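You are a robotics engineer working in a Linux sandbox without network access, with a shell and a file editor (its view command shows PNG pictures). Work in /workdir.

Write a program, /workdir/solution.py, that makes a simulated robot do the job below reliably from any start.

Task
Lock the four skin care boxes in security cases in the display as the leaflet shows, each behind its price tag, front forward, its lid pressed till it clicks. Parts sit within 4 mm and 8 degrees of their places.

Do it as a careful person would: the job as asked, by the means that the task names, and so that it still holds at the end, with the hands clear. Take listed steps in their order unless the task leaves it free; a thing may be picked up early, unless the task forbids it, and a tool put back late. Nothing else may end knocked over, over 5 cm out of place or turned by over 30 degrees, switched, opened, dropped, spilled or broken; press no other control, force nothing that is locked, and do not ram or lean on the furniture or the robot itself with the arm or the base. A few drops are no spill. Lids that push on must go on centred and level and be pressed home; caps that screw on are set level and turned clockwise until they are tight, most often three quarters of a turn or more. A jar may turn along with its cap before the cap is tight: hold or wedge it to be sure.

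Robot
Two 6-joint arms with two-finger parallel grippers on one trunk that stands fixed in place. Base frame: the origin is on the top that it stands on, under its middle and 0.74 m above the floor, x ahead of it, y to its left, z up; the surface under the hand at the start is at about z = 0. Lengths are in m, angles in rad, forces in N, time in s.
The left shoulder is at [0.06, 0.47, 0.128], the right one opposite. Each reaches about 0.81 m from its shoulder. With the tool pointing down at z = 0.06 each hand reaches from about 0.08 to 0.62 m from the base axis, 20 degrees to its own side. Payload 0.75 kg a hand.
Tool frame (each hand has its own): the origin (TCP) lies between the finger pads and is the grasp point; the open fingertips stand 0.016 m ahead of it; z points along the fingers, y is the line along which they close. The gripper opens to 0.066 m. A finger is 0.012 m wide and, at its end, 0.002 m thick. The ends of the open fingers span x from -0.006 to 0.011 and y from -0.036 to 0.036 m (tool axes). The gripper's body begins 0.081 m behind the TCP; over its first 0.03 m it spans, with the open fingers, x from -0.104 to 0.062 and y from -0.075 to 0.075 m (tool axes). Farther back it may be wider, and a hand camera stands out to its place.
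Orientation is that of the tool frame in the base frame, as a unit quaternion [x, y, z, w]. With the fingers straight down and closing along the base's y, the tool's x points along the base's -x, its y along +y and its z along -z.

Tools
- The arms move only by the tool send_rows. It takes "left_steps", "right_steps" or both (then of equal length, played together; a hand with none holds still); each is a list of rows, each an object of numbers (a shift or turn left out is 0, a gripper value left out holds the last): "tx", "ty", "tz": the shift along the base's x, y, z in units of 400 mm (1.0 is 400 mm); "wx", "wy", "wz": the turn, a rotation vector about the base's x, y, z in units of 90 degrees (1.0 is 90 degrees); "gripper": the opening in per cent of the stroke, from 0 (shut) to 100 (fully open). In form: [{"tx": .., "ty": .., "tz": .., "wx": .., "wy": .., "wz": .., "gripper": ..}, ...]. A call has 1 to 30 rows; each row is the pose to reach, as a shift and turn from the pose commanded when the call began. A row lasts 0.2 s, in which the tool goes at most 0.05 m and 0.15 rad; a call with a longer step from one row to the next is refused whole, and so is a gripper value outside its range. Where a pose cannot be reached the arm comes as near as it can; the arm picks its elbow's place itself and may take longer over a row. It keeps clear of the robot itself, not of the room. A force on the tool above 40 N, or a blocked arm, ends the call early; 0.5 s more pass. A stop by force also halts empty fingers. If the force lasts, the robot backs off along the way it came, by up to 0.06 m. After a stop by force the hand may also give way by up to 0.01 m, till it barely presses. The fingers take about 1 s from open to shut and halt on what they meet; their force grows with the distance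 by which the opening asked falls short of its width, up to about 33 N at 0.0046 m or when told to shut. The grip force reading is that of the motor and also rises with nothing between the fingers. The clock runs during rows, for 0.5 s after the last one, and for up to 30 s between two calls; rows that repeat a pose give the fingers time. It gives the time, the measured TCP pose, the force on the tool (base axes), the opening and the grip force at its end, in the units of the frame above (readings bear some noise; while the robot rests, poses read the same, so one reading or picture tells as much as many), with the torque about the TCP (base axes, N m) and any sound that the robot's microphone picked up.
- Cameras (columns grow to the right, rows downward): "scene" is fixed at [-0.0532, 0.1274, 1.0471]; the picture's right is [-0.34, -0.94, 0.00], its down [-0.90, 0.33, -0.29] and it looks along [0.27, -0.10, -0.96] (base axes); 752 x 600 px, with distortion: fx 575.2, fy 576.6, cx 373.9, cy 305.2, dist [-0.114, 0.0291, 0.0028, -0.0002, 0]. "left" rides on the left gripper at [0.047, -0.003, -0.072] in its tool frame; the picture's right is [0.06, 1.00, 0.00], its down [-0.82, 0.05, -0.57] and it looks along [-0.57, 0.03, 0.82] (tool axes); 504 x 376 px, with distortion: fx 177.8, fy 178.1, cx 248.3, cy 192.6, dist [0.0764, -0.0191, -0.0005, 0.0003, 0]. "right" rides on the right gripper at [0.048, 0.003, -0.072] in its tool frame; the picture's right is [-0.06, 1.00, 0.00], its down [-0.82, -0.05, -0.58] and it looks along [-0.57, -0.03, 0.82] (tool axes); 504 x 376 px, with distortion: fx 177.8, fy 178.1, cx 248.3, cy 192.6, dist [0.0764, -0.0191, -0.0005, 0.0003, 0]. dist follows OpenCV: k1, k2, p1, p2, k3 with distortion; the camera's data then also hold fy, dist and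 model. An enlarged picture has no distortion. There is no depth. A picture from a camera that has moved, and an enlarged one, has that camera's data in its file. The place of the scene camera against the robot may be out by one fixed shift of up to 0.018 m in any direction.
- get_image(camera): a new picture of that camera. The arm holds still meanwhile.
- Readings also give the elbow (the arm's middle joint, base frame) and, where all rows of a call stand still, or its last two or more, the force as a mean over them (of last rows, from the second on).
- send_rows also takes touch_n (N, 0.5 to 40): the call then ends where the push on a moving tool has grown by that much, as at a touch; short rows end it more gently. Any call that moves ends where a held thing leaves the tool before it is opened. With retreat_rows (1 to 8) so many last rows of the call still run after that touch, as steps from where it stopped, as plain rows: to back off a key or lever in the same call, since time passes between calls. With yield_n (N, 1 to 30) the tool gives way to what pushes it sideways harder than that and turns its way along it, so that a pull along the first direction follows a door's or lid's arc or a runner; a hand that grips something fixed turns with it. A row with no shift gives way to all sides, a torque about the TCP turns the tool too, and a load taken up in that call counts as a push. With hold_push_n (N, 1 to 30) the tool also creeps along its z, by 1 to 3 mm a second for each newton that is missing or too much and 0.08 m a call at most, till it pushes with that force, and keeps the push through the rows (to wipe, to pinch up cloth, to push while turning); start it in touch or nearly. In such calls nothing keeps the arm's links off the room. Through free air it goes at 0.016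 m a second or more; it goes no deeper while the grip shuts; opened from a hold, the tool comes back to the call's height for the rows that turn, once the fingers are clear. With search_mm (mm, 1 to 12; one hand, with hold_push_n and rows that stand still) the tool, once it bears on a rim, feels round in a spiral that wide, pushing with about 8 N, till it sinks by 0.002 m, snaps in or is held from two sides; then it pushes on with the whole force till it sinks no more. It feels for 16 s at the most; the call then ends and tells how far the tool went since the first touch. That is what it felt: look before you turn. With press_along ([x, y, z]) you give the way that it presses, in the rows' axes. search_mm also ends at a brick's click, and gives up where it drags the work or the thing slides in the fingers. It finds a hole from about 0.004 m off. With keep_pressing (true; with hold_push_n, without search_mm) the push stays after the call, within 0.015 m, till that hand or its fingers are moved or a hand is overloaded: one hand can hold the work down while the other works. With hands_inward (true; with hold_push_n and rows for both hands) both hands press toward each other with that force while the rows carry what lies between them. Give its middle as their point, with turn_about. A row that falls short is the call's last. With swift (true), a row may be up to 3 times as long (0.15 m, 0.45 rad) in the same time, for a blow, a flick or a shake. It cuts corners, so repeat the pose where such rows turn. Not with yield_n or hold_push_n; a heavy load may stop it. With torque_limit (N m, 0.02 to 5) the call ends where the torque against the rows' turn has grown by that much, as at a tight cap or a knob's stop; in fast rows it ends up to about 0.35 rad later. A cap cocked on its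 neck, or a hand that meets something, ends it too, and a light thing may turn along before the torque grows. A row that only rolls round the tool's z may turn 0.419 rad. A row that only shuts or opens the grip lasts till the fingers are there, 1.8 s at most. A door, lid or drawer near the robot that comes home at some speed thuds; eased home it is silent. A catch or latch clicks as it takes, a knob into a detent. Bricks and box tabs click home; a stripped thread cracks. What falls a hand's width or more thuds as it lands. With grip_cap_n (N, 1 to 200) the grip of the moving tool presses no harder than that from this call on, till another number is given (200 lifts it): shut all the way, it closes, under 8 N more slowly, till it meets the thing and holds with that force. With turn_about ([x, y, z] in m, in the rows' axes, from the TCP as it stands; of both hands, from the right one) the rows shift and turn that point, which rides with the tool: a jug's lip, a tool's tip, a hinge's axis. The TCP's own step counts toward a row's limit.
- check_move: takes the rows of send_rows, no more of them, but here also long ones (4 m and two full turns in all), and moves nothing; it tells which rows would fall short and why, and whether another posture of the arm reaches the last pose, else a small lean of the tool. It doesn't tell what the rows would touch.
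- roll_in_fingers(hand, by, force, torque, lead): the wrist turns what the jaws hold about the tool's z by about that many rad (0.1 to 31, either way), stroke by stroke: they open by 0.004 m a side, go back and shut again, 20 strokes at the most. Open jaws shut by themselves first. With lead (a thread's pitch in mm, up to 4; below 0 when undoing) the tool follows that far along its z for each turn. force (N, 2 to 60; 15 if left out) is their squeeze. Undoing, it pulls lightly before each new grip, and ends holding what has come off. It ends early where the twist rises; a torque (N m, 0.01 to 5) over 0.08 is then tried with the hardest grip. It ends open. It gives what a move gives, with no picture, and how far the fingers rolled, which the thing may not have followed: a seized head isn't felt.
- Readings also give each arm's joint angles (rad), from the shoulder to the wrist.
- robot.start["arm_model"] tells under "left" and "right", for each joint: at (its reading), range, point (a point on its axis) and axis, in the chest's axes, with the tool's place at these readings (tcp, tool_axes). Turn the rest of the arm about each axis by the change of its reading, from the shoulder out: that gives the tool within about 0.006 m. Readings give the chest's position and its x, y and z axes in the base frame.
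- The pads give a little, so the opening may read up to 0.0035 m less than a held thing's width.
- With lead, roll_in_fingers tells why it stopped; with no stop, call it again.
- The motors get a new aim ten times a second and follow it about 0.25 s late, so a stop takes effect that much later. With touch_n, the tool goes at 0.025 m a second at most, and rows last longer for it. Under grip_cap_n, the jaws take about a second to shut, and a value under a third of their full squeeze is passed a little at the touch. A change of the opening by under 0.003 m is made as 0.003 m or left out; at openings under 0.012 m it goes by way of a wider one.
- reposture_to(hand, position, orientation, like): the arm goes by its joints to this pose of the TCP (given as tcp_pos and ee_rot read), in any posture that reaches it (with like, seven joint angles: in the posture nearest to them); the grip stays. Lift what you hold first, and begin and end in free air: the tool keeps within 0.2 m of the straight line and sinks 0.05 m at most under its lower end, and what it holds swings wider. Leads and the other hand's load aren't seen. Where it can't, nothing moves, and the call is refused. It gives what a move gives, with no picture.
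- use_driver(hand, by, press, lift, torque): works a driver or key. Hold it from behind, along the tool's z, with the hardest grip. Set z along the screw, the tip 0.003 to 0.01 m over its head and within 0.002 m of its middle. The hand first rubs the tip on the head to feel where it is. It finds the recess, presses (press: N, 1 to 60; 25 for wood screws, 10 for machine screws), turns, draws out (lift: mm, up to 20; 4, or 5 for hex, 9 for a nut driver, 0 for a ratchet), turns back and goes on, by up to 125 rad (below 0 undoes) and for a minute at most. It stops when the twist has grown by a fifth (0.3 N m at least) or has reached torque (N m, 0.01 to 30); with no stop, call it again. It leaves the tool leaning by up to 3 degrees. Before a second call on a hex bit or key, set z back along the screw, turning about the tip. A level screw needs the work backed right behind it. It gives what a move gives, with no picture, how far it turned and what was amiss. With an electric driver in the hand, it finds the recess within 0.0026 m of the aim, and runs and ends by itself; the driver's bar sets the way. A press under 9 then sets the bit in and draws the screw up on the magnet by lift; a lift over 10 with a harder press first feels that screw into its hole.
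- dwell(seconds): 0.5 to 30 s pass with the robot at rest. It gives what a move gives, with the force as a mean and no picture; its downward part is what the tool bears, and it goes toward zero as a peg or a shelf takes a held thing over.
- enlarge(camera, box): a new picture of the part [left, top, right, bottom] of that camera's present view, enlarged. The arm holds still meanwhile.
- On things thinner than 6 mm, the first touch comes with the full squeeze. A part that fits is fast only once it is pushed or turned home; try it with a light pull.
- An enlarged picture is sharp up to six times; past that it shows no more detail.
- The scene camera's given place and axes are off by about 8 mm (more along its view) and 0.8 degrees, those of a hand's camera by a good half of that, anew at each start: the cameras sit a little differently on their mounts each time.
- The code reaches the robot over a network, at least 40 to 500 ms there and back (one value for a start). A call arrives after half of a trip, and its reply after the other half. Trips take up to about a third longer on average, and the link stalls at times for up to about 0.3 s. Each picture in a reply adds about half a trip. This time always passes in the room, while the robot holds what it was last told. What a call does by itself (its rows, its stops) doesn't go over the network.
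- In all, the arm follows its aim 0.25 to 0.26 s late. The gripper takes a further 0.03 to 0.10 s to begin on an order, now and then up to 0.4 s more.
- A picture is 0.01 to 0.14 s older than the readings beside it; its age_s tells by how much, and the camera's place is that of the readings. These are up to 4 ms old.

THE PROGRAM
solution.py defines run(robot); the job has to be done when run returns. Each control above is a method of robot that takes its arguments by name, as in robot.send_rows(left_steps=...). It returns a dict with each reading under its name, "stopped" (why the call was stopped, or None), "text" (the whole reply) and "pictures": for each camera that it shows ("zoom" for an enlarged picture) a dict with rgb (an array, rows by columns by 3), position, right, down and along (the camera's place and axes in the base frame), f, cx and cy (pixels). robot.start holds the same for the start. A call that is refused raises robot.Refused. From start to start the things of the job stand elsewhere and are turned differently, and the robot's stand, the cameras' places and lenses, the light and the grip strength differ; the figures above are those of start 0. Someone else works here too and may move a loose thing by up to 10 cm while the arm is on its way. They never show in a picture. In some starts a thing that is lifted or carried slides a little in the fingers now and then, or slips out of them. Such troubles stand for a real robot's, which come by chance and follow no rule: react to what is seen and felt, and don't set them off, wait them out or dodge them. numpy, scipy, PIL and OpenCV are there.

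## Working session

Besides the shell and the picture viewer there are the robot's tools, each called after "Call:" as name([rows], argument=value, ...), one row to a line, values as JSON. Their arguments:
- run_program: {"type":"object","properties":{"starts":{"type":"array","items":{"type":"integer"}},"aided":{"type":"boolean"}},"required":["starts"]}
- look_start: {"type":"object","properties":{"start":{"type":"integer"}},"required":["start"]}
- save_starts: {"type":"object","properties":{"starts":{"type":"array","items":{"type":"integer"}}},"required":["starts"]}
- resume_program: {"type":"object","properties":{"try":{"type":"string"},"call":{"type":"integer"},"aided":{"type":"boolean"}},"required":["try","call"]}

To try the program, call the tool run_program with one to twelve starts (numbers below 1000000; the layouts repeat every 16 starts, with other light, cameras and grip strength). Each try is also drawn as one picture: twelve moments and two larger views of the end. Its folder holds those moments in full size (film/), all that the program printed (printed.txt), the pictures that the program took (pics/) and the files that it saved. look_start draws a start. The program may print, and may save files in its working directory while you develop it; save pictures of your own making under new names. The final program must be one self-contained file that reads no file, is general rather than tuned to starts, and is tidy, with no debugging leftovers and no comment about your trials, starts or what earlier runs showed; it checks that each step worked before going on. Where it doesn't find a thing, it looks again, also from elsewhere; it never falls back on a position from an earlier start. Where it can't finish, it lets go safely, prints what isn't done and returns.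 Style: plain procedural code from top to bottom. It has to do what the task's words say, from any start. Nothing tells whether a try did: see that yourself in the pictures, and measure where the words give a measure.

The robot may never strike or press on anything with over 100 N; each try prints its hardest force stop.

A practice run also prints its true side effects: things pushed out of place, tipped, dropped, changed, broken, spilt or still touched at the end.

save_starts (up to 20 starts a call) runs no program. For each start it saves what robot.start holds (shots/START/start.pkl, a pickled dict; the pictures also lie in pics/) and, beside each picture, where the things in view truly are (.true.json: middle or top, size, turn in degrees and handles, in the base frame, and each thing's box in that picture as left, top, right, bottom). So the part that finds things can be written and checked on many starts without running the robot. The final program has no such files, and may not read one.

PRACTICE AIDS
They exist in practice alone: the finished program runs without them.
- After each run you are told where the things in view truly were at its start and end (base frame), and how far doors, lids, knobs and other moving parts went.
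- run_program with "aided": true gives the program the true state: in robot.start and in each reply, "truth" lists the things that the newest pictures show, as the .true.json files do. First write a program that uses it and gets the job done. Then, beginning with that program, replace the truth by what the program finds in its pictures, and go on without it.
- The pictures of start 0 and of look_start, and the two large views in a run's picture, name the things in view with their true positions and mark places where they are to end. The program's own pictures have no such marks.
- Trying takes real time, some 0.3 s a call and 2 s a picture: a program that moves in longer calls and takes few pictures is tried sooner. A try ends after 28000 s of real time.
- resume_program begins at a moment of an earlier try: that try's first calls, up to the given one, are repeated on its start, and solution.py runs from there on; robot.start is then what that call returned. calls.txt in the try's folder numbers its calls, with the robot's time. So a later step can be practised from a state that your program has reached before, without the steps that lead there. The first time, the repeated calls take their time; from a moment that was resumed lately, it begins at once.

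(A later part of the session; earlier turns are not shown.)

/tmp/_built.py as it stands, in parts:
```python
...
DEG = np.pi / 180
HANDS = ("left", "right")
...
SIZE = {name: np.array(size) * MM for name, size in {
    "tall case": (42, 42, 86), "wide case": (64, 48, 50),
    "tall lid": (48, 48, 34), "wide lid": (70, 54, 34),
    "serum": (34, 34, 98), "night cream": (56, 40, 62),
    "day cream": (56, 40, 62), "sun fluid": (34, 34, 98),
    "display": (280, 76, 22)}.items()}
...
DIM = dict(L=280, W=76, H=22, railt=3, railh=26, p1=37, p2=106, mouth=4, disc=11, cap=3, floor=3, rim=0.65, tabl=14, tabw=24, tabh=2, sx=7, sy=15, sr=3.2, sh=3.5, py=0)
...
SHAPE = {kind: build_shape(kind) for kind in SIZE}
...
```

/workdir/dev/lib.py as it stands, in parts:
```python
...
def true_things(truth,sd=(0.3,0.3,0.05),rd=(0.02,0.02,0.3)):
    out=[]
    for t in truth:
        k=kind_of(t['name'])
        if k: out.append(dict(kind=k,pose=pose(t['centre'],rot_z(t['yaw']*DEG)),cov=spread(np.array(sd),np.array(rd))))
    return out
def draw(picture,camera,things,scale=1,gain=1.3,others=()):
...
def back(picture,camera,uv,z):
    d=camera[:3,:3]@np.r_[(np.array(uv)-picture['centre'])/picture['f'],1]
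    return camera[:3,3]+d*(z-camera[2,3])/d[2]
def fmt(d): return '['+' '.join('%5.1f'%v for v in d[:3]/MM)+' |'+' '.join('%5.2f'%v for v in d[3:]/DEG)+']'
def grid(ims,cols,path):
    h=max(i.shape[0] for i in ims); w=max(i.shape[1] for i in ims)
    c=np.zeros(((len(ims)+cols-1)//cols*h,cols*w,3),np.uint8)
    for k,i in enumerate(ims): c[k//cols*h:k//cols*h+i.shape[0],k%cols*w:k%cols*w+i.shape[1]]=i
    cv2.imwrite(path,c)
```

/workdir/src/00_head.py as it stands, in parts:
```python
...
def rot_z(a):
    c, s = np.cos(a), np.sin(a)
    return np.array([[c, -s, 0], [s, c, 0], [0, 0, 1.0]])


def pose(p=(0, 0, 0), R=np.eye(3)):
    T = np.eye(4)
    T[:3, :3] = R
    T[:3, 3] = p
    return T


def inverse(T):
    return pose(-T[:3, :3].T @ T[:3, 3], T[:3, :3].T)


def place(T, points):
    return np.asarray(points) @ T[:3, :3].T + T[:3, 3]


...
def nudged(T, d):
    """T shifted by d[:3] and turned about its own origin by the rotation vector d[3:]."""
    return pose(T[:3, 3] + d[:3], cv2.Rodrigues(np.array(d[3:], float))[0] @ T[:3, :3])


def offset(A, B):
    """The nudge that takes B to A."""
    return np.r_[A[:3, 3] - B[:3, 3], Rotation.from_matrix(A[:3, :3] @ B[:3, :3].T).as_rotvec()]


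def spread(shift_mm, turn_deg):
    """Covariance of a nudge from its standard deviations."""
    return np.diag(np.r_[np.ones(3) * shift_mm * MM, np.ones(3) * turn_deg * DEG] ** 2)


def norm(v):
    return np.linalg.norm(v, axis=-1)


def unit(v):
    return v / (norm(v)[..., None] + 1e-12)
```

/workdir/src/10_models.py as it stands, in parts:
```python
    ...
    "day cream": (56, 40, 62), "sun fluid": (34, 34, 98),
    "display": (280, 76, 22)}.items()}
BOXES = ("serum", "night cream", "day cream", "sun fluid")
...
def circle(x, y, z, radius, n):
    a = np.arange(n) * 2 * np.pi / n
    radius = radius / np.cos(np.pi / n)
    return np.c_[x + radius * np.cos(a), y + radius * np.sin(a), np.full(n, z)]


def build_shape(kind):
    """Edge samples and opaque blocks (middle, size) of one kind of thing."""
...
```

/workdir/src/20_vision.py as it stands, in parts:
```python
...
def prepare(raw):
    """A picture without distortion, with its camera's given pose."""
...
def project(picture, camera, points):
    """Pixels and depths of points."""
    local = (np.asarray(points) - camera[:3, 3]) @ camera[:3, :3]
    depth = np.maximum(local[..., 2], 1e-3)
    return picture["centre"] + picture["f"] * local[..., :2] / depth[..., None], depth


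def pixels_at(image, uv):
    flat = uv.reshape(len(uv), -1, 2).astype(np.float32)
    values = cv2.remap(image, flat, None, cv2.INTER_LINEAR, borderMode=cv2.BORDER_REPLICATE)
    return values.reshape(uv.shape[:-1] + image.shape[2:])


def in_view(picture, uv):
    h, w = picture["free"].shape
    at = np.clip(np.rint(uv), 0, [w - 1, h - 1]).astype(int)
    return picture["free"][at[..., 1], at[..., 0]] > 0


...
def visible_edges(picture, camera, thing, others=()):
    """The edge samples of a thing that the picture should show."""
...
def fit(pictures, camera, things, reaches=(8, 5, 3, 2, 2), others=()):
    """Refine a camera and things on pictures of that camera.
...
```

```bash
cd /workdir; cat >> src/20_vision.py <<'E'

def best_shifts(picture, edge_sets, radius, step, count=3):
    """The shifts in pixels under which the edges match the picture best, with their scores from 0 to 1."""
    edges = {key: np.concatenate([e[key] for e in edge_sets]) for key in edge_sets[0]}
    if edges["weight"].sum() < 3:
        return []
    marks = np.linspace(0, edges["weight"].sum(), int(min(edges["weight"].sum() * 1.5, 260)) + 2)[1:-1]
    edges = {key: value[np.searchsorted(np.cumsum(edges["weight"]), marks)] for key, value in edges.items()}
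    if ("soft", step) not in picture:
        picture["soft", step] = cv2.GaussianBlur(picture["rgb"], (0, 0), 0.55 * step)
    ticks = np.arange(-int(radius / step), int(radius / step) + 1) * step
    shifts = np.stack(np.meshgrid(ticks, ticks), axis=-1)
    uv = (edges["uv"][:, None] + shifts.reshape(-1, 2)).astype(np.float32)
    gap = np.where(edges["line"], np.maximum(edges["width"] / 2 + 1.3, 1.3 * step), max(1, 0.7 * step))
    side = (gap[:, None] * edges["across"])[:, None].astype(np.float32)
    inner, middle, outer = [(pixels_at(picture["soft", step], uv + s * side) @ edges["colour"][:, :, None].astype(np.float32))[..., 0]
                            for s in (1, 0, -1)]
    response = np.where(edges["line"][:, None], 2 * (middle - 0.65 * np.maximum(inner, outer) - 0.35 * np.minimum(inner, outer)), inner - outer)
    score = np.where(in_view(picture, uv), np.tanh(np.maximum(response, -5) / 10), 0.1).mean(axis=0).reshape(len(ticks), -1)
    score = (score * (1 - 0.15 * (norm(shifts) / radius) ** 2)).astype(np.float32)
    peaks = np.argwhere(score >= cv2.dilate(score, np.ones((5, 5), np.uint8)))
    peaks = sorted(peaks, key=lambda at: -score[at[0], at[1]])[:count]
    return [(shifts[i, j], float(score[i, j])) for i, j in peaks]


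def swung(picture, camera, uv, shift):
    """The camera turned so that what it shows at uv moves by shift."""
    before, after = [unit(np.r_[at - picture["centre"], picture["f"]]) for at in (uv, uv + shift)]
    return nudged(camera, np.r_[0, 0, 0, camera[:3, :3] @ np.cross(after, before)])

E
cat > dev/g2.py <<'E'
import lib
from lib import *
from scipy.optimize import least_squares
out=pickle.load(open('/tmp/g1.pkl','rb'))
L=pickle.load(open(f'/workdir/runs/005_start10/log.pkl','rb'))
pics=out['005_start10'][0]; th=[t for t in true_things(L['start']['truth']) if t['kind']!='day cream']
G=pics[0]['given']; t=time.time()
s=best_shifts(pics[0],[visible_edges(pics[0],G,t) for t in th],30,2); print(s,time.time()-t)
cam=dict(pose=swung(pics[0],G,pics[0]['centre'],s[0][0]),prior=G,cov=spread(10,1))
cam,_=fit(pics[:1],cam,th,(8,5,3,2)); cam['cov']=spread(10,1)
cam,th2=fit(pics[1:],cam,th); print(fmt(offset(cam['pose'],G)),[round(t['support'],2) for t in th2])
out['005_start10']=(pics,cam['pose'],th2)
lib.DIM.update(L=305,W=78,p1=44,p2=117.5,railt=2.5,py=0,H=20,railh=24)
def rebuild():
    for k in SIZE: lib.SHAPE[k]=build_shape(k)
rebuild()
data=[]
for run,(pics,C,th) in out.items():
    tr=dict(kind='display',pose=pose([0.216,0.0095,0.011],rot_z(-np.pi/2)),cov=spread(np.array([30,30,0.01]),np.array([.01,.01,10])))
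    best=[]
    for yaw in range(-105,-74,2):
        tr['pose']=pose([0.21,0.0,0.011],rot_z(yaw*DEG))
        s=best_shifts(pics[0],[visible_edges(pics[0],C,tr)],50,2,1)[0]; best.append((s[1],yaw,s[0]))
    sc,yaw,sh=max(best,key=lambda b:b[0]); print(run,sc,yaw,sh)
    tr['pose']=pose(back(pics[0],C,project(pics[0],C,[0.21,0,0.011])[0]+sh,0.011),rot_z(yaw*DEG))
    c0=dict(pose=C,cov=spread(0.01,0.001))
    _,(t2,)=fit(pics[:1],c0,[tr],(5,3,2)); tr['pose']=t2['pose']
    _,(t2,)=fit(pics[1:],c0,[tr],(12,8,5,3),others=th); tr['pose']=t2['pose']; print(t2['pose'][:3,3],t2['support'])
    data.append([pics,C,th+[tr]])
lib.COUNT={k:lib.SHAPE[k]['count'] for k in SIZE}
keys=['L','W','H','railt','railh','p1','p2','mouth','disc','cap','floor','rim','tabl','tabw','tabh','py']
for reach in (10,8,6,4,3,2,2):
    F=[fit(pics[1:],dict(pose=C,cov=spread(3,.3)),[dict(t,cov=spread(np.array([.5,.5,.01]),np.array([.01,.01,.5]))) for t in th],(reach,)) for pics,C,th in data]
    for d,(c,th) in zip(data,F): d[1]=c['pose']; d[2]=th
    x0=np.array([lib.DIM[k] for k in keys],float)
    def res(x):
        lib.DIM.update(zip(keys,x)); rebuild(); r=[(x-x0)*0.05]; o=len(keys)
        for c,th in F:
            for m in c['found']:
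                t=th[m['k']-1]; P=place(t['pose'],lib.SHAPE[t['kind']]['point'][m['index']])
                r.append(((m['goal']-project(m['picture'],c['pose'],P)[0])*m['across']).sum(1)*np.sqrt(m['trust']*m['worth']))
        return np.concatenate(r)
    x=least_squares(res,x0,loss='soft_l1',f_scale=0.5,max_nfev=5).x; res(x)
    print({k:round(float(v),2) for k,v in lib.DIM.items() if k in keys})
print([[round(t['support'],2) for t in d[2]] for d in data])
grid([draw(data[0][0][13],data[0][1],data[0][2]),draw(data[0][0][15],data[0][1],data[0][2]),draw(data[2][0][2],data[2][1],data[2][2]),draw(data[2][0][3],data[2][1],data[2][2])],2,'/workdir/view/a.png')
pickle.dump(data,open('/tmp/g2.pkl','wb'))
E
cd dev; python3 g2.py
```

```text
[(array([ 14, -14]), 0.47778478264808655), (array([ 30, -30]), 0.05263148248195648), (array([-10,   4]), 0.04404588043689728)] 0.03205132484436035
[ -8.7   7.9  -0.3 | 0.53  1.36 -0.68] [np.float64(0.75), np.float64(0.62), np.float64(0.54), np.float64(0.7), np.float64(0.69), np.float64(0.72), np.float64(0.65), np.float64(1.0), np.float64(0.99), np.float64(1.0), np.float64(0.99)]
005_start0 0.6508851647377014 -89 [-6 -2]
[0.216 0.009 0.011] 0.32256117963092157
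005_start10 0.6640828251838684 -91 [-4 -6]
[0.217 0.011 0.011] 0.34069968158980435
003_start1 0.5570117235183716 -91 [-6  0]
[0.215 0.008 0.011] 0.2741781944948911
{'L': 305.47, 'W': 80.85, 'H': 20.55, 'railt': 0.94, 'railh': 23.76, 'p1': 44.39, 'p2': 117.71, 'mouth': 4.41, 'disc': 10.94, 'cap': 3.02, 'floor': 2.84, 'rim': 0.28, 'tabl': 13.46, 'tabw': 24.12, 'tabh': 0.11, 'py': -0.19}
{'L': 306.1, 'W': 80.4, 'H': 20.7, 'railt': 0.11, 'railh': 21.91, 'p1': 44.29, 'p2': 117.74, 'mouth': 4.31, 'disc': 10.96, 'cap': 2.97, 'floor': 2.82, 'rim': 0.21, 'tabl': 13.88, 'tabw': 25.11, 'tabh': -3.93, 'py': -0.01}
{'L': 306.14, 'W': 80.47, 'H': 20.65, 'railt': 0.03, 'railh': 21.88, 'p1': 44.3, 'p2': 117.78, 'mouth': 4.34, 'disc': 10.96, 'cap': 2.96, 'floor': 2.82, 'rim': 0.2, 'tabl': 13.83, 'tabw': 24.89, 'tabh': -3.4, 'py': -0.01}
{'L': 306.14, 'W': 80.44, 'H': 20.63, 'railt': -0.11, 'railh': 21.72, 'p1': 44.31, 'p2': 117.81, 'mouth': 4.35, 'disc': 10.96, 'cap': 2.97, 'floor': 2.86, 'rim': 0.2, 'tabl': 13.84, 'tabw': 24.85, 'tabh': -3.36, 'py': -0.01}
{'L': 306.15, 'W': 80.41, 'H': 20.63, 'railt': -0.21, 'railh': 21.62, 'p1': 44.31, 'p2': 117.81, 'mouth': 4.36, 'disc': 10.96, 'cap': 2.98, 'floor': 2.91, 'rim': 0.19, 'tabl': 13.84, 'tabw': 24.84, 'tabh': -3.35, 'py': -0.02}
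{'L': 306.16, 'W': 80.42, 'H': 20.63, 'railt': -0.21, 'railh': 21.63, 'p1': 44.32, 'p2': 117.82, 'mouth': 4.36, 'disc': 10.96, 'cap': 2.99, 'floor': 2.97, 'rim': 0.19, 'tabl': 13.85, 'tabw': 24.85, 'tabh': -3.37, 'py': -0.02}
{'L': 306.16, 'W': 80.42, 'H': 20.63, 'railt': -0.23, 'railh': 21.61, 'p1': 44.32, 'p2': 117.82, 'mouth': 4.36, 'disc': 10.96, 'cap': 2.99, 'floor': 3.02, 'rim': 0.19, 'tabl': 13.85, 'tabw': 24.85, 'tabh': -3.36, 'py': -0.03}
[[np.float64(0.83), np.float64(0.64), np.float64(0.86), np.float64(0.8), np.float64(0.84), np.float64(0.92), np.float64(0.76), np.float64(0.92), np.float64(0.83), np.float64(0.99), np.float64(0.93), np.float64(0.97), np.float64(0.83)], [np.float64(0.81), np.float64(0.59), np.float64(0.78), np.float64(0.76), np.float64(0.81), np.float64(0.84), np.float64(0.91), np.float64(1.0), np.float64(1.0), np.float64(0.99), np.float64(0.98), np.float64(0.81)], [np.float64(0.8), np.float64(0.92), np.float64(0.97), np.float64(0.87), np.float64(0.81), np.float64(0.87), np.float64(0.74), np.float64(0.88), np.float64(0.95), np.float64(0.85), np.float64(0.2), np.float64(0.89), np.float64(0.42)]]
```

View /workdir/view/a.png

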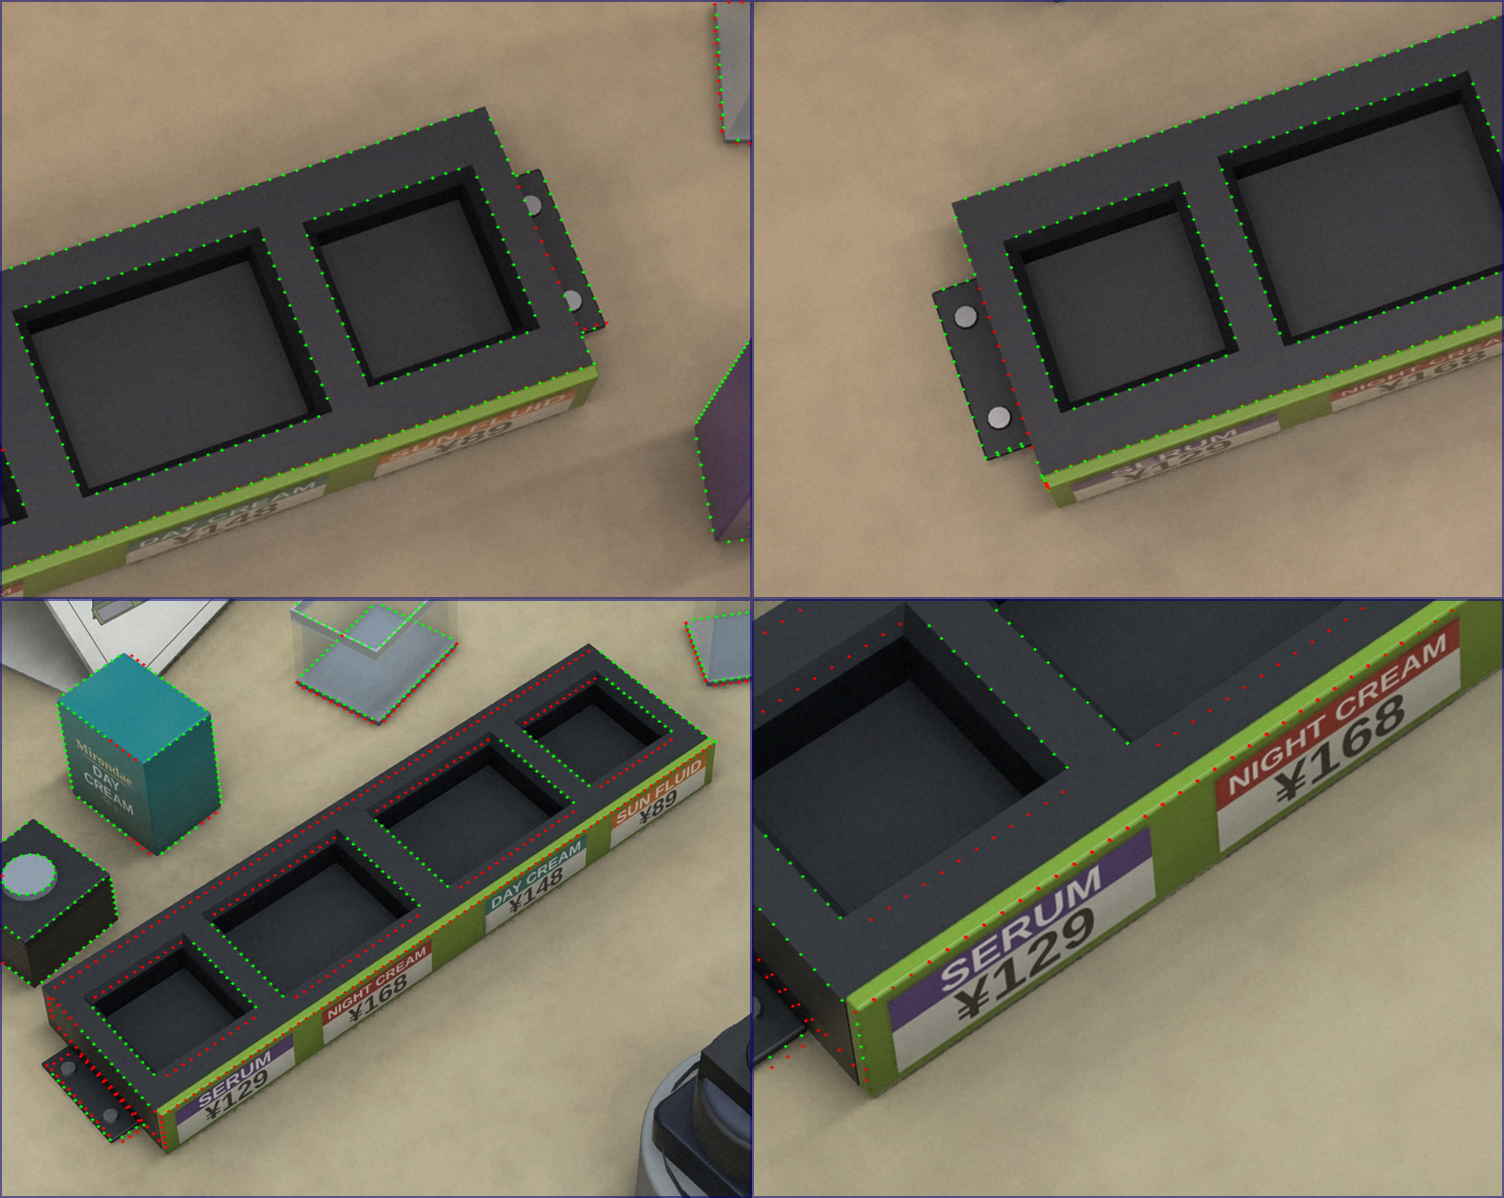

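```bash
cd /workdir/dev; sed -i 's/lib.DIM.update(L=305,W=78,p1=44,p2=117.5,railt=2.5,py=0,H=20,railh=24)/lib.DIM.update(L=306,W=80.4,p1=44.3,p2=117.8,railt=3.5,py=0,H=22,railh=22,mouth=4.3,tabw=25,tabh=2,rim=0.5)/; s/print(\[\[round(t/print([[round(float(t/; s/\[.support.\],2) for t in d\[2\]/["support"]),2) for t in d[2]/' g2.py; python3 g2.py | tail -9
```

```text
[0.218 0.008 0.011] 0.5805135934893366
{'L': 305.92, 'W': 80.51, 'H': 21.95, 'railt': 3.81, 'railh': 23.34, 'p1': 44.3, 'p2': 117.76, 'mouth': 4.36, 'disc': 10.98, 'cap': 2.94, 'floor': 2.87, 'rim': 0.44, 'tabl': 13.78, 'tabw': 25.47, 'tabh': 0.37, 'py': -0.0}
{'L': 305.96, 'W': 80.5, 'H': 22.02, 'railt': 3.83, 'railh': 23.43, 'p1': 44.3, 'p2': 117.78, 'mouth': 4.36, 'disc': 10.97, 'cap': 2.92, 'floor': 2.78, 'rim': 0.18, 'tabl': 13.96, 'tabw': 24.92, 'tabh': -1.71, 'py': -0.02}
{'L': 306.02, 'W': 80.53, 'H': 22.05, 'railt': 3.83, 'railh': 23.45, 'p1': 44.31, 'p2': 117.81, 'mouth': 4.36, 'disc': 10.98, 'cap': 2.92, 'floor': 2.8, 'rim': 0.16, 'tabl': 13.94, 'tabw': 24.94, 'tabh': -2.01, 'py': -0.02}
{'L': 306.07, 'W': 80.48, 'H': 22.08, 'railt': 3.77, 'railh': 23.33, 'p1': 44.32, 'p2': 117.82, 'mouth': 4.37, 'disc': 10.98, 'cap': 2.95, 'floor': 2.83, 'rim': 0.15, 'tabl': 13.94, 'tabw': 24.93, 'tabh': -2.03, 'py': -0.03}
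{'L': 306.12, 'W': 80.44, 'H': 22.1, 'railt': 3.72, 'railh': 23.22, 'p1': 44.32, 'p2': 117.83, 'mouth': 4.37, 'disc': 10.98, 'cap': 2.97, 'floor': 2.87, 'rim': 0.15, 'tabl': 13.93, 'tabw': 24.87, 'tabh': -2.03, 'py': -0.04}
{'L': 306.11, 'W': 80.46, 'H': 22.1, 'railt': 3.71, 'railh': 23.25, 'p1': 44.32, 'p2': 117.83, 'mouth': 4.37, 'disc': 10.98, 'cap': 2.99, 'floor': 2.91, 'rim': 0.16, 'tabl': 13.93, 'tabw': 24.86, 'tabh': -2.0, 'py': -0.04}
{'L': 306.09, 'W': 80.47, 'H': 22.1, 'railt': 3.71, 'railh': 23.26, 'p1': 44.32, 'p2': 117.82, 'mouth': 4.37, 'disc': 10.98, 'cap': 2.99, 'floor': 2.94, 'rim': 0.16, 'tabl': 13.92, 'tabw': 24.85, 'tabh': -1.98, 'py': -0.04}
[[0.84, 0.69, 0.86, 0.94, 0.84, 0.99, 0.77, 0.97, 0.76, 0.99, 0.88, 0.94, 0.76], [0.85, 0.58, 0.77, 0.8, 0.81, 0.84, 0.94, 1.0, 1.0, 0.99, 0.95, 0.77], [0.79, 0.94, 0.97, 0.92, 0.8, 0.9, 0.74, 0.83, 0.97, 0.84, 0.17, 0.91, 0.81]]
```

View /workdir/view/a.png

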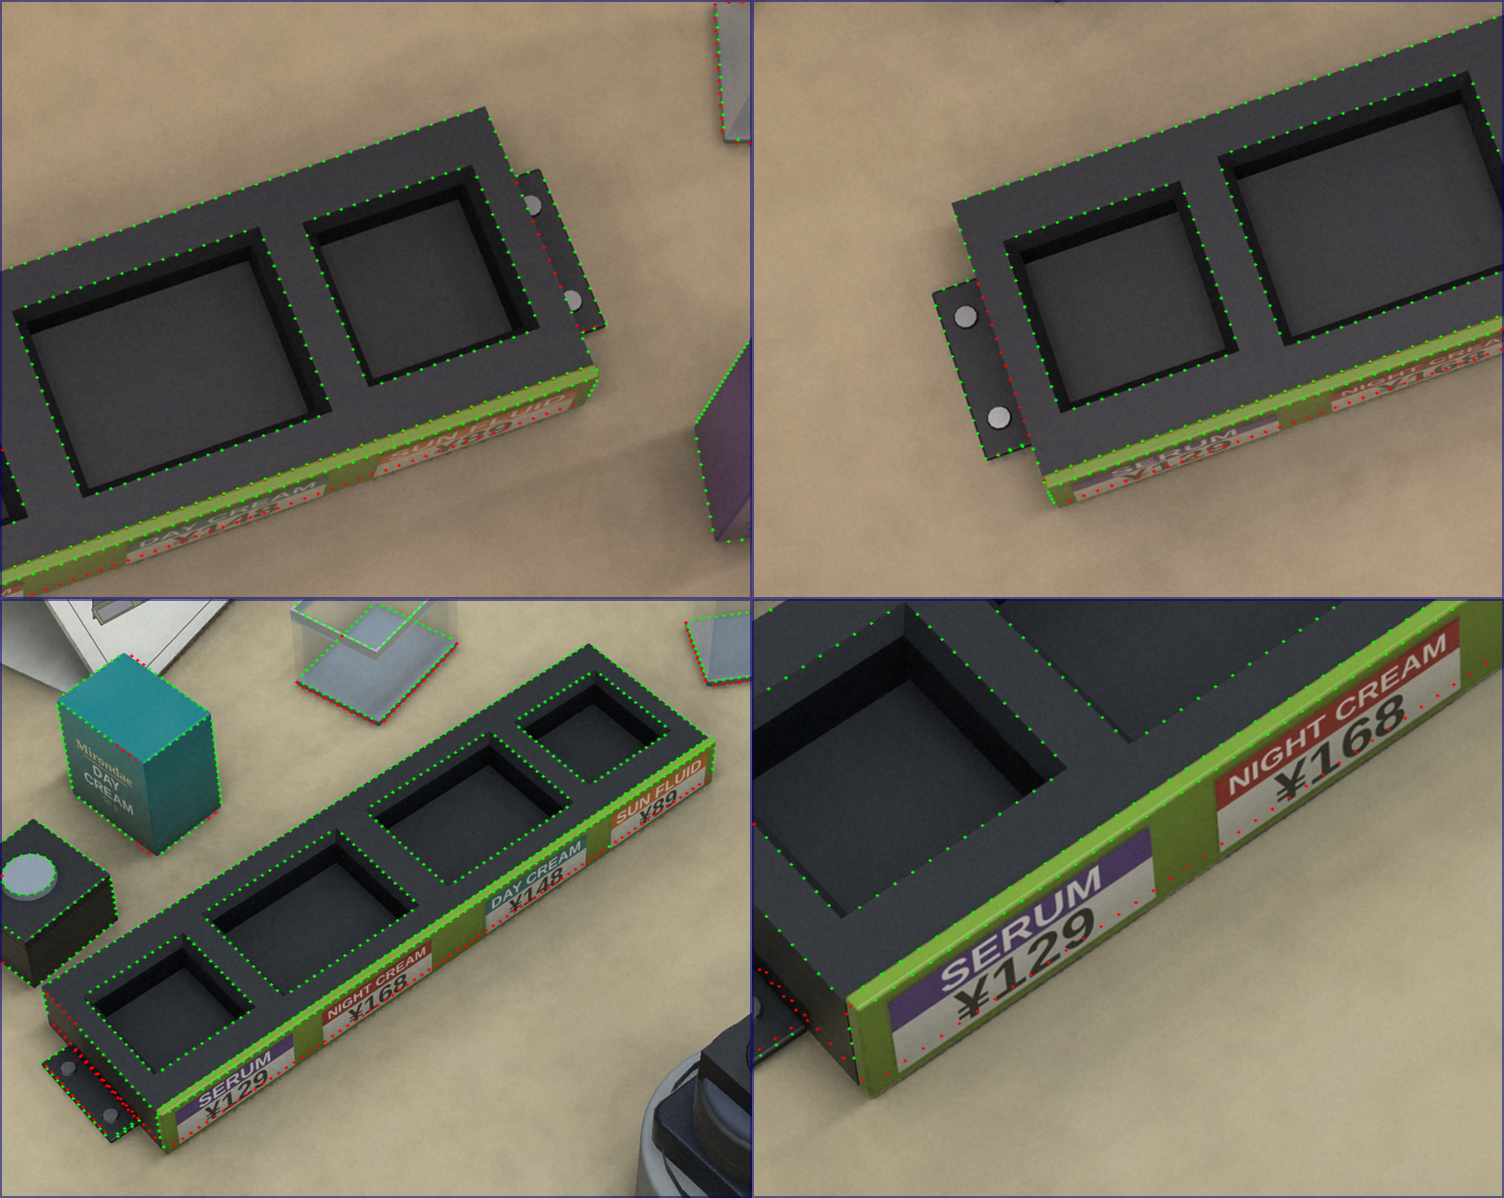

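```bash
cd /workdir/dev; sed -i 's/L=306,W=80.4,p1=44.3,p2=117.8,railt=3.5,py=0,H=22,railh=22,mouth=4.3/L=305,W=80.2,p1=44.15,p2=117.4,railt=3.7,py=0,H=26,railh=27,mouth=4.25/' g2.py; python3 g2.py | tail -3;  python3 - <<'E'
from lib import *
data=pickle.load(open('/tmp/g2.pkl','rb'))
for d in data: print(d[2][-1]['pose'][:3,3], np.degrees(np.arctan2(d[2][-1]['pose'][1,0],d[2][-1]['pose'][0,0])))
pics,C,th=data[2]; T=th[-1]['pose']; p=pics[3]
# far corner of the serum pocket: mouth, chamfer foot, floor
Ti=inverse(T)
for name,uv in(('mouth',(153,4)),('chamfer foot',(154,36)),('floor',(158,79))):
    for z in np.arange(0.002,0.028,0.002):
        X=place(Ti,back(p,C,uv,z)); print(name,'z %.0f'%(z*1000),'x-21 %.1f y-21 %.1f'%(X[0]*1000+117.4-21,X[1]*1000-21),end=' | ')
    print()
E
```

```text
{'L': 304.93, 'W': 80.2, 'H': 26.13, 'railt': 3.74, 'railh': 27.37, 'p1': 44.16, 'p2': 117.39, 'mouth': 4.26, 'disc': 10.98, 'cap': 2.98, 'floor': 2.89, 'rim': 0.14, 'tabl': 13.89, 'tabw': 24.81, 'tabh': 2.11, 'py': -0.04}
{'L': 304.92, 'W': 80.21, 'H': 26.13, 'railt': 3.74, 'railh': 27.39, 'p1': 44.16, 'p2': 117.39, 'mouth': 4.26, 'disc': 10.98, 'cap': 2.99, 'floor': 2.93, 'rim': 0.14, 'tabl': 13.89, 'tabw': 24.8, 'tabh': 2.14, 'py': -0.04}
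[[0.84, 0.7, 0.85, 0.96, 0.84, 0.99, 0.77, 0.98, 0.76, 0.99, 0.86, 0.94, 0.79], [0.86, 0.58, 0.78, 0.82, 0.81, 0.84, 0.95, 1.0, 1.0, 0.99, 0.93, 0.8], [0.77, 0.95, 0.96, 0.95, 0.8, 0.93, 0.75, 0.89, 0.95, 0.82, 0.18, 0.92, 0.97]]
[0.215 0.01  0.011] -89.97187344621251
[0.215 0.01  0.011] -90.03788925240919
[0.215 0.01  0.011] -89.97975644304239
mouth z 2 x-21 13.6 y-21 20.5 | mouth z 4 x-21 12.9 y-21 19.1 | mouth z 6 x-21 12.1 y-21 17.7 | mouth z 8 x-21 11.3 y-21 16.4 | mouth z 10 x-21 10.5 y-21 15.0 | mouth z 12 x-21 9.7 y-21 13.6 | mouth z 14 x-21 8.9 y-21 12.2 | mouth z 16 x-21 8.1 y-21 10.9 | mouth z 18 x-21 7.3 y-21 9.5 | mouth z 20 x-21 6.5 y-21 8.1 | mouth z 22 x-21 5.8 y-21 6.7 | mouth z 24 x-21 5.0 y-21 5.3 | mouth z 26 x-21 4.2 y-21 4.0 | 
chamfer foot z 2 x-21 9.2 y-21 14.1 | chamfer foot z 4 x-21 8.5 y-21 12.7 | chamfer foot z 6 x-21 7.7 y-21 11.4 | chamfer foot z 8 x-21 6.9 y-21 10.0 | chamfer foot z 10 x-21 6.1 y-21 8.6 | chamfer foot z 12 x-21 5.3 y-21 7.3 | chamfer foot z 14 x-21 4.6 y-21 5.9 | chamfer foot z 16 x-21 3.8 y-21 4.5 | chamfer foot z 18 x-21 3.0 y-21 3.2 | chamfer foot z 20 x-21 2.2 y-21 1.8 | chamfer foot z 22 x-21 1.4 y-21 0.5 | chamfer foot z 24 x-21 0.7 y-21 -0.9 | chamfer foot z 26 x-21 -0.1 y-21 -2.3 | 
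floor z 2 x-21 3.8 y-21 5.2 | floor z 4 x-21 3.0 y-21 3.9 | floor z 6 x-21 2.2 y-21 2.6 | floor z 8 x-21 1.5 y-21 1.2 | floor z 10 x-21 0.7 y-21 -0.1 | floor z 12 x-21 -0.1 y-21 -1.5 | floor z 14 x-21 -0.8 y-21 -2.8 | floor z 16 x-21 -1.6 y-21 -4.2 | floor z 18 x-21 -2.4 y-21 -5.5 | floor z 20 x-21 -3.1 y-21 -6.8 | floor z 22 x-21 -3.9 y-21 -8.2 | floor z 24 x-21 -4.7 y-21 -9.5 | floor z 26 x-21 -5.4 y-21 -10.9 | 
```

```bash
cd /workdir/dev; sed -i 's/^DIM = .*/DIM = dict(L=305, W=80.2, H=26, railt=3.75, railh=27.3, p1=44.15, p2=117.4, mouth=4.25, disc=11, cap=3, floor=3, rim=0.2, tabl=14, tabw=24.8, tabh=2, py=0)/; s/"display": (280, 76, 22)/"display": (305, 80.2, 26)/' ../src/10_models.py; python3 - <<'E'
from lib import *
ims=[]
for s in range(16):
    d=pickle.load(open(f'/workdir/shots/{s}/start.pkl','rb'))
    for h in HANDS:
        T=pose(d[h+'_tcp_pos'],Rotation.from_quat(d[h+'_ee_rot']).as_matrix()); p=prepare(d['pictures'][h])
        M=inverse(T)@p['given']
        if s<5: print(s,h,M[:3,3]*1000,M[:3,2],M[:3,0],p['f'],p['centre'],d[h+'_width'])
        if s<4:
            im=np.clip((p['rgb']/255)**0.55*300,0,255).astype(np.uint8)[:,:,::-1].copy()
            for y in(-1,1):
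                for X in([0.006,0.033*y,0.016],[-0.006,0.033*y,0.016],[0,0.033*y,0]):
                    u=project(p,M,X)[0]; cv2.circle(im,tuple(int(v) for v in np.rint(u)),1,(0,0,255),-1)
            ims.append(im)
grid(ims[:6],3,'/workdir/view/a.png')
E
```

```text
0 left [ 45.925  -2.076 -71.858] [-0.572  0.036  0.82 ] [ 0.059  0.998 -0.002] 177.8 [248.3 192.6] 0.066
0 right [ 47.071   1.763 -72.246] [-0.572 -0.034  0.819] [-0.06   0.998 -0.   ] 177.8 [248.3 192.6] 0.066
1 left [ 47.119  -1.625 -71.648] [-0.574  0.034  0.818] [ 0.059  0.998 -0.   ] 177.8 [248.3 192.6] 0.0659
1 right [ 46.921   2.293 -72.334] [-0.574 -0.034  0.818] [-0.06   0.998 -0.001] 177.8 [248.3 192.6] 0.0659
2 left [ 48.333  -1.823 -72.028] [-0.573  0.035  0.819] [ 0.06   0.998 -0.001] 177.8 [248.3 192.6] 0.0659
2 right [ 46.526   3.315 -72.051] [-0.575 -0.036  0.817] [-0.061  0.998  0.001] 177.8 [248.3 192.6] 0.0659
3 left [ 46.275  -1.668 -71.743] [-0.574  0.034  0.818] [0.06  0.998 0.   ] 177.8 [248.3 192.6] 0.066
3 right [ 47.078   1.721 -72.551] [-0.575 -0.033  0.818] [-0.061  0.998 -0.002] 177.8 [248.3 192.6] 0.066
4 left [ 47.33   -1.427 -71.531] [-0.573  0.037  0.819] [ 0.059  0.998 -0.004] 177.8 [248.3 192.6] 0.0659
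4 right [ 46.38    2.32  -72.352] [-0.572 -0.033  0.819] [-0.06   0.998 -0.001] 177.8 [248.3 192.6] 0.0659<stdin>:10: RuntimeWarning: invalid value encountered in power
<stdin>:10: RuntimeWarning: invalid value encountered in cast
```

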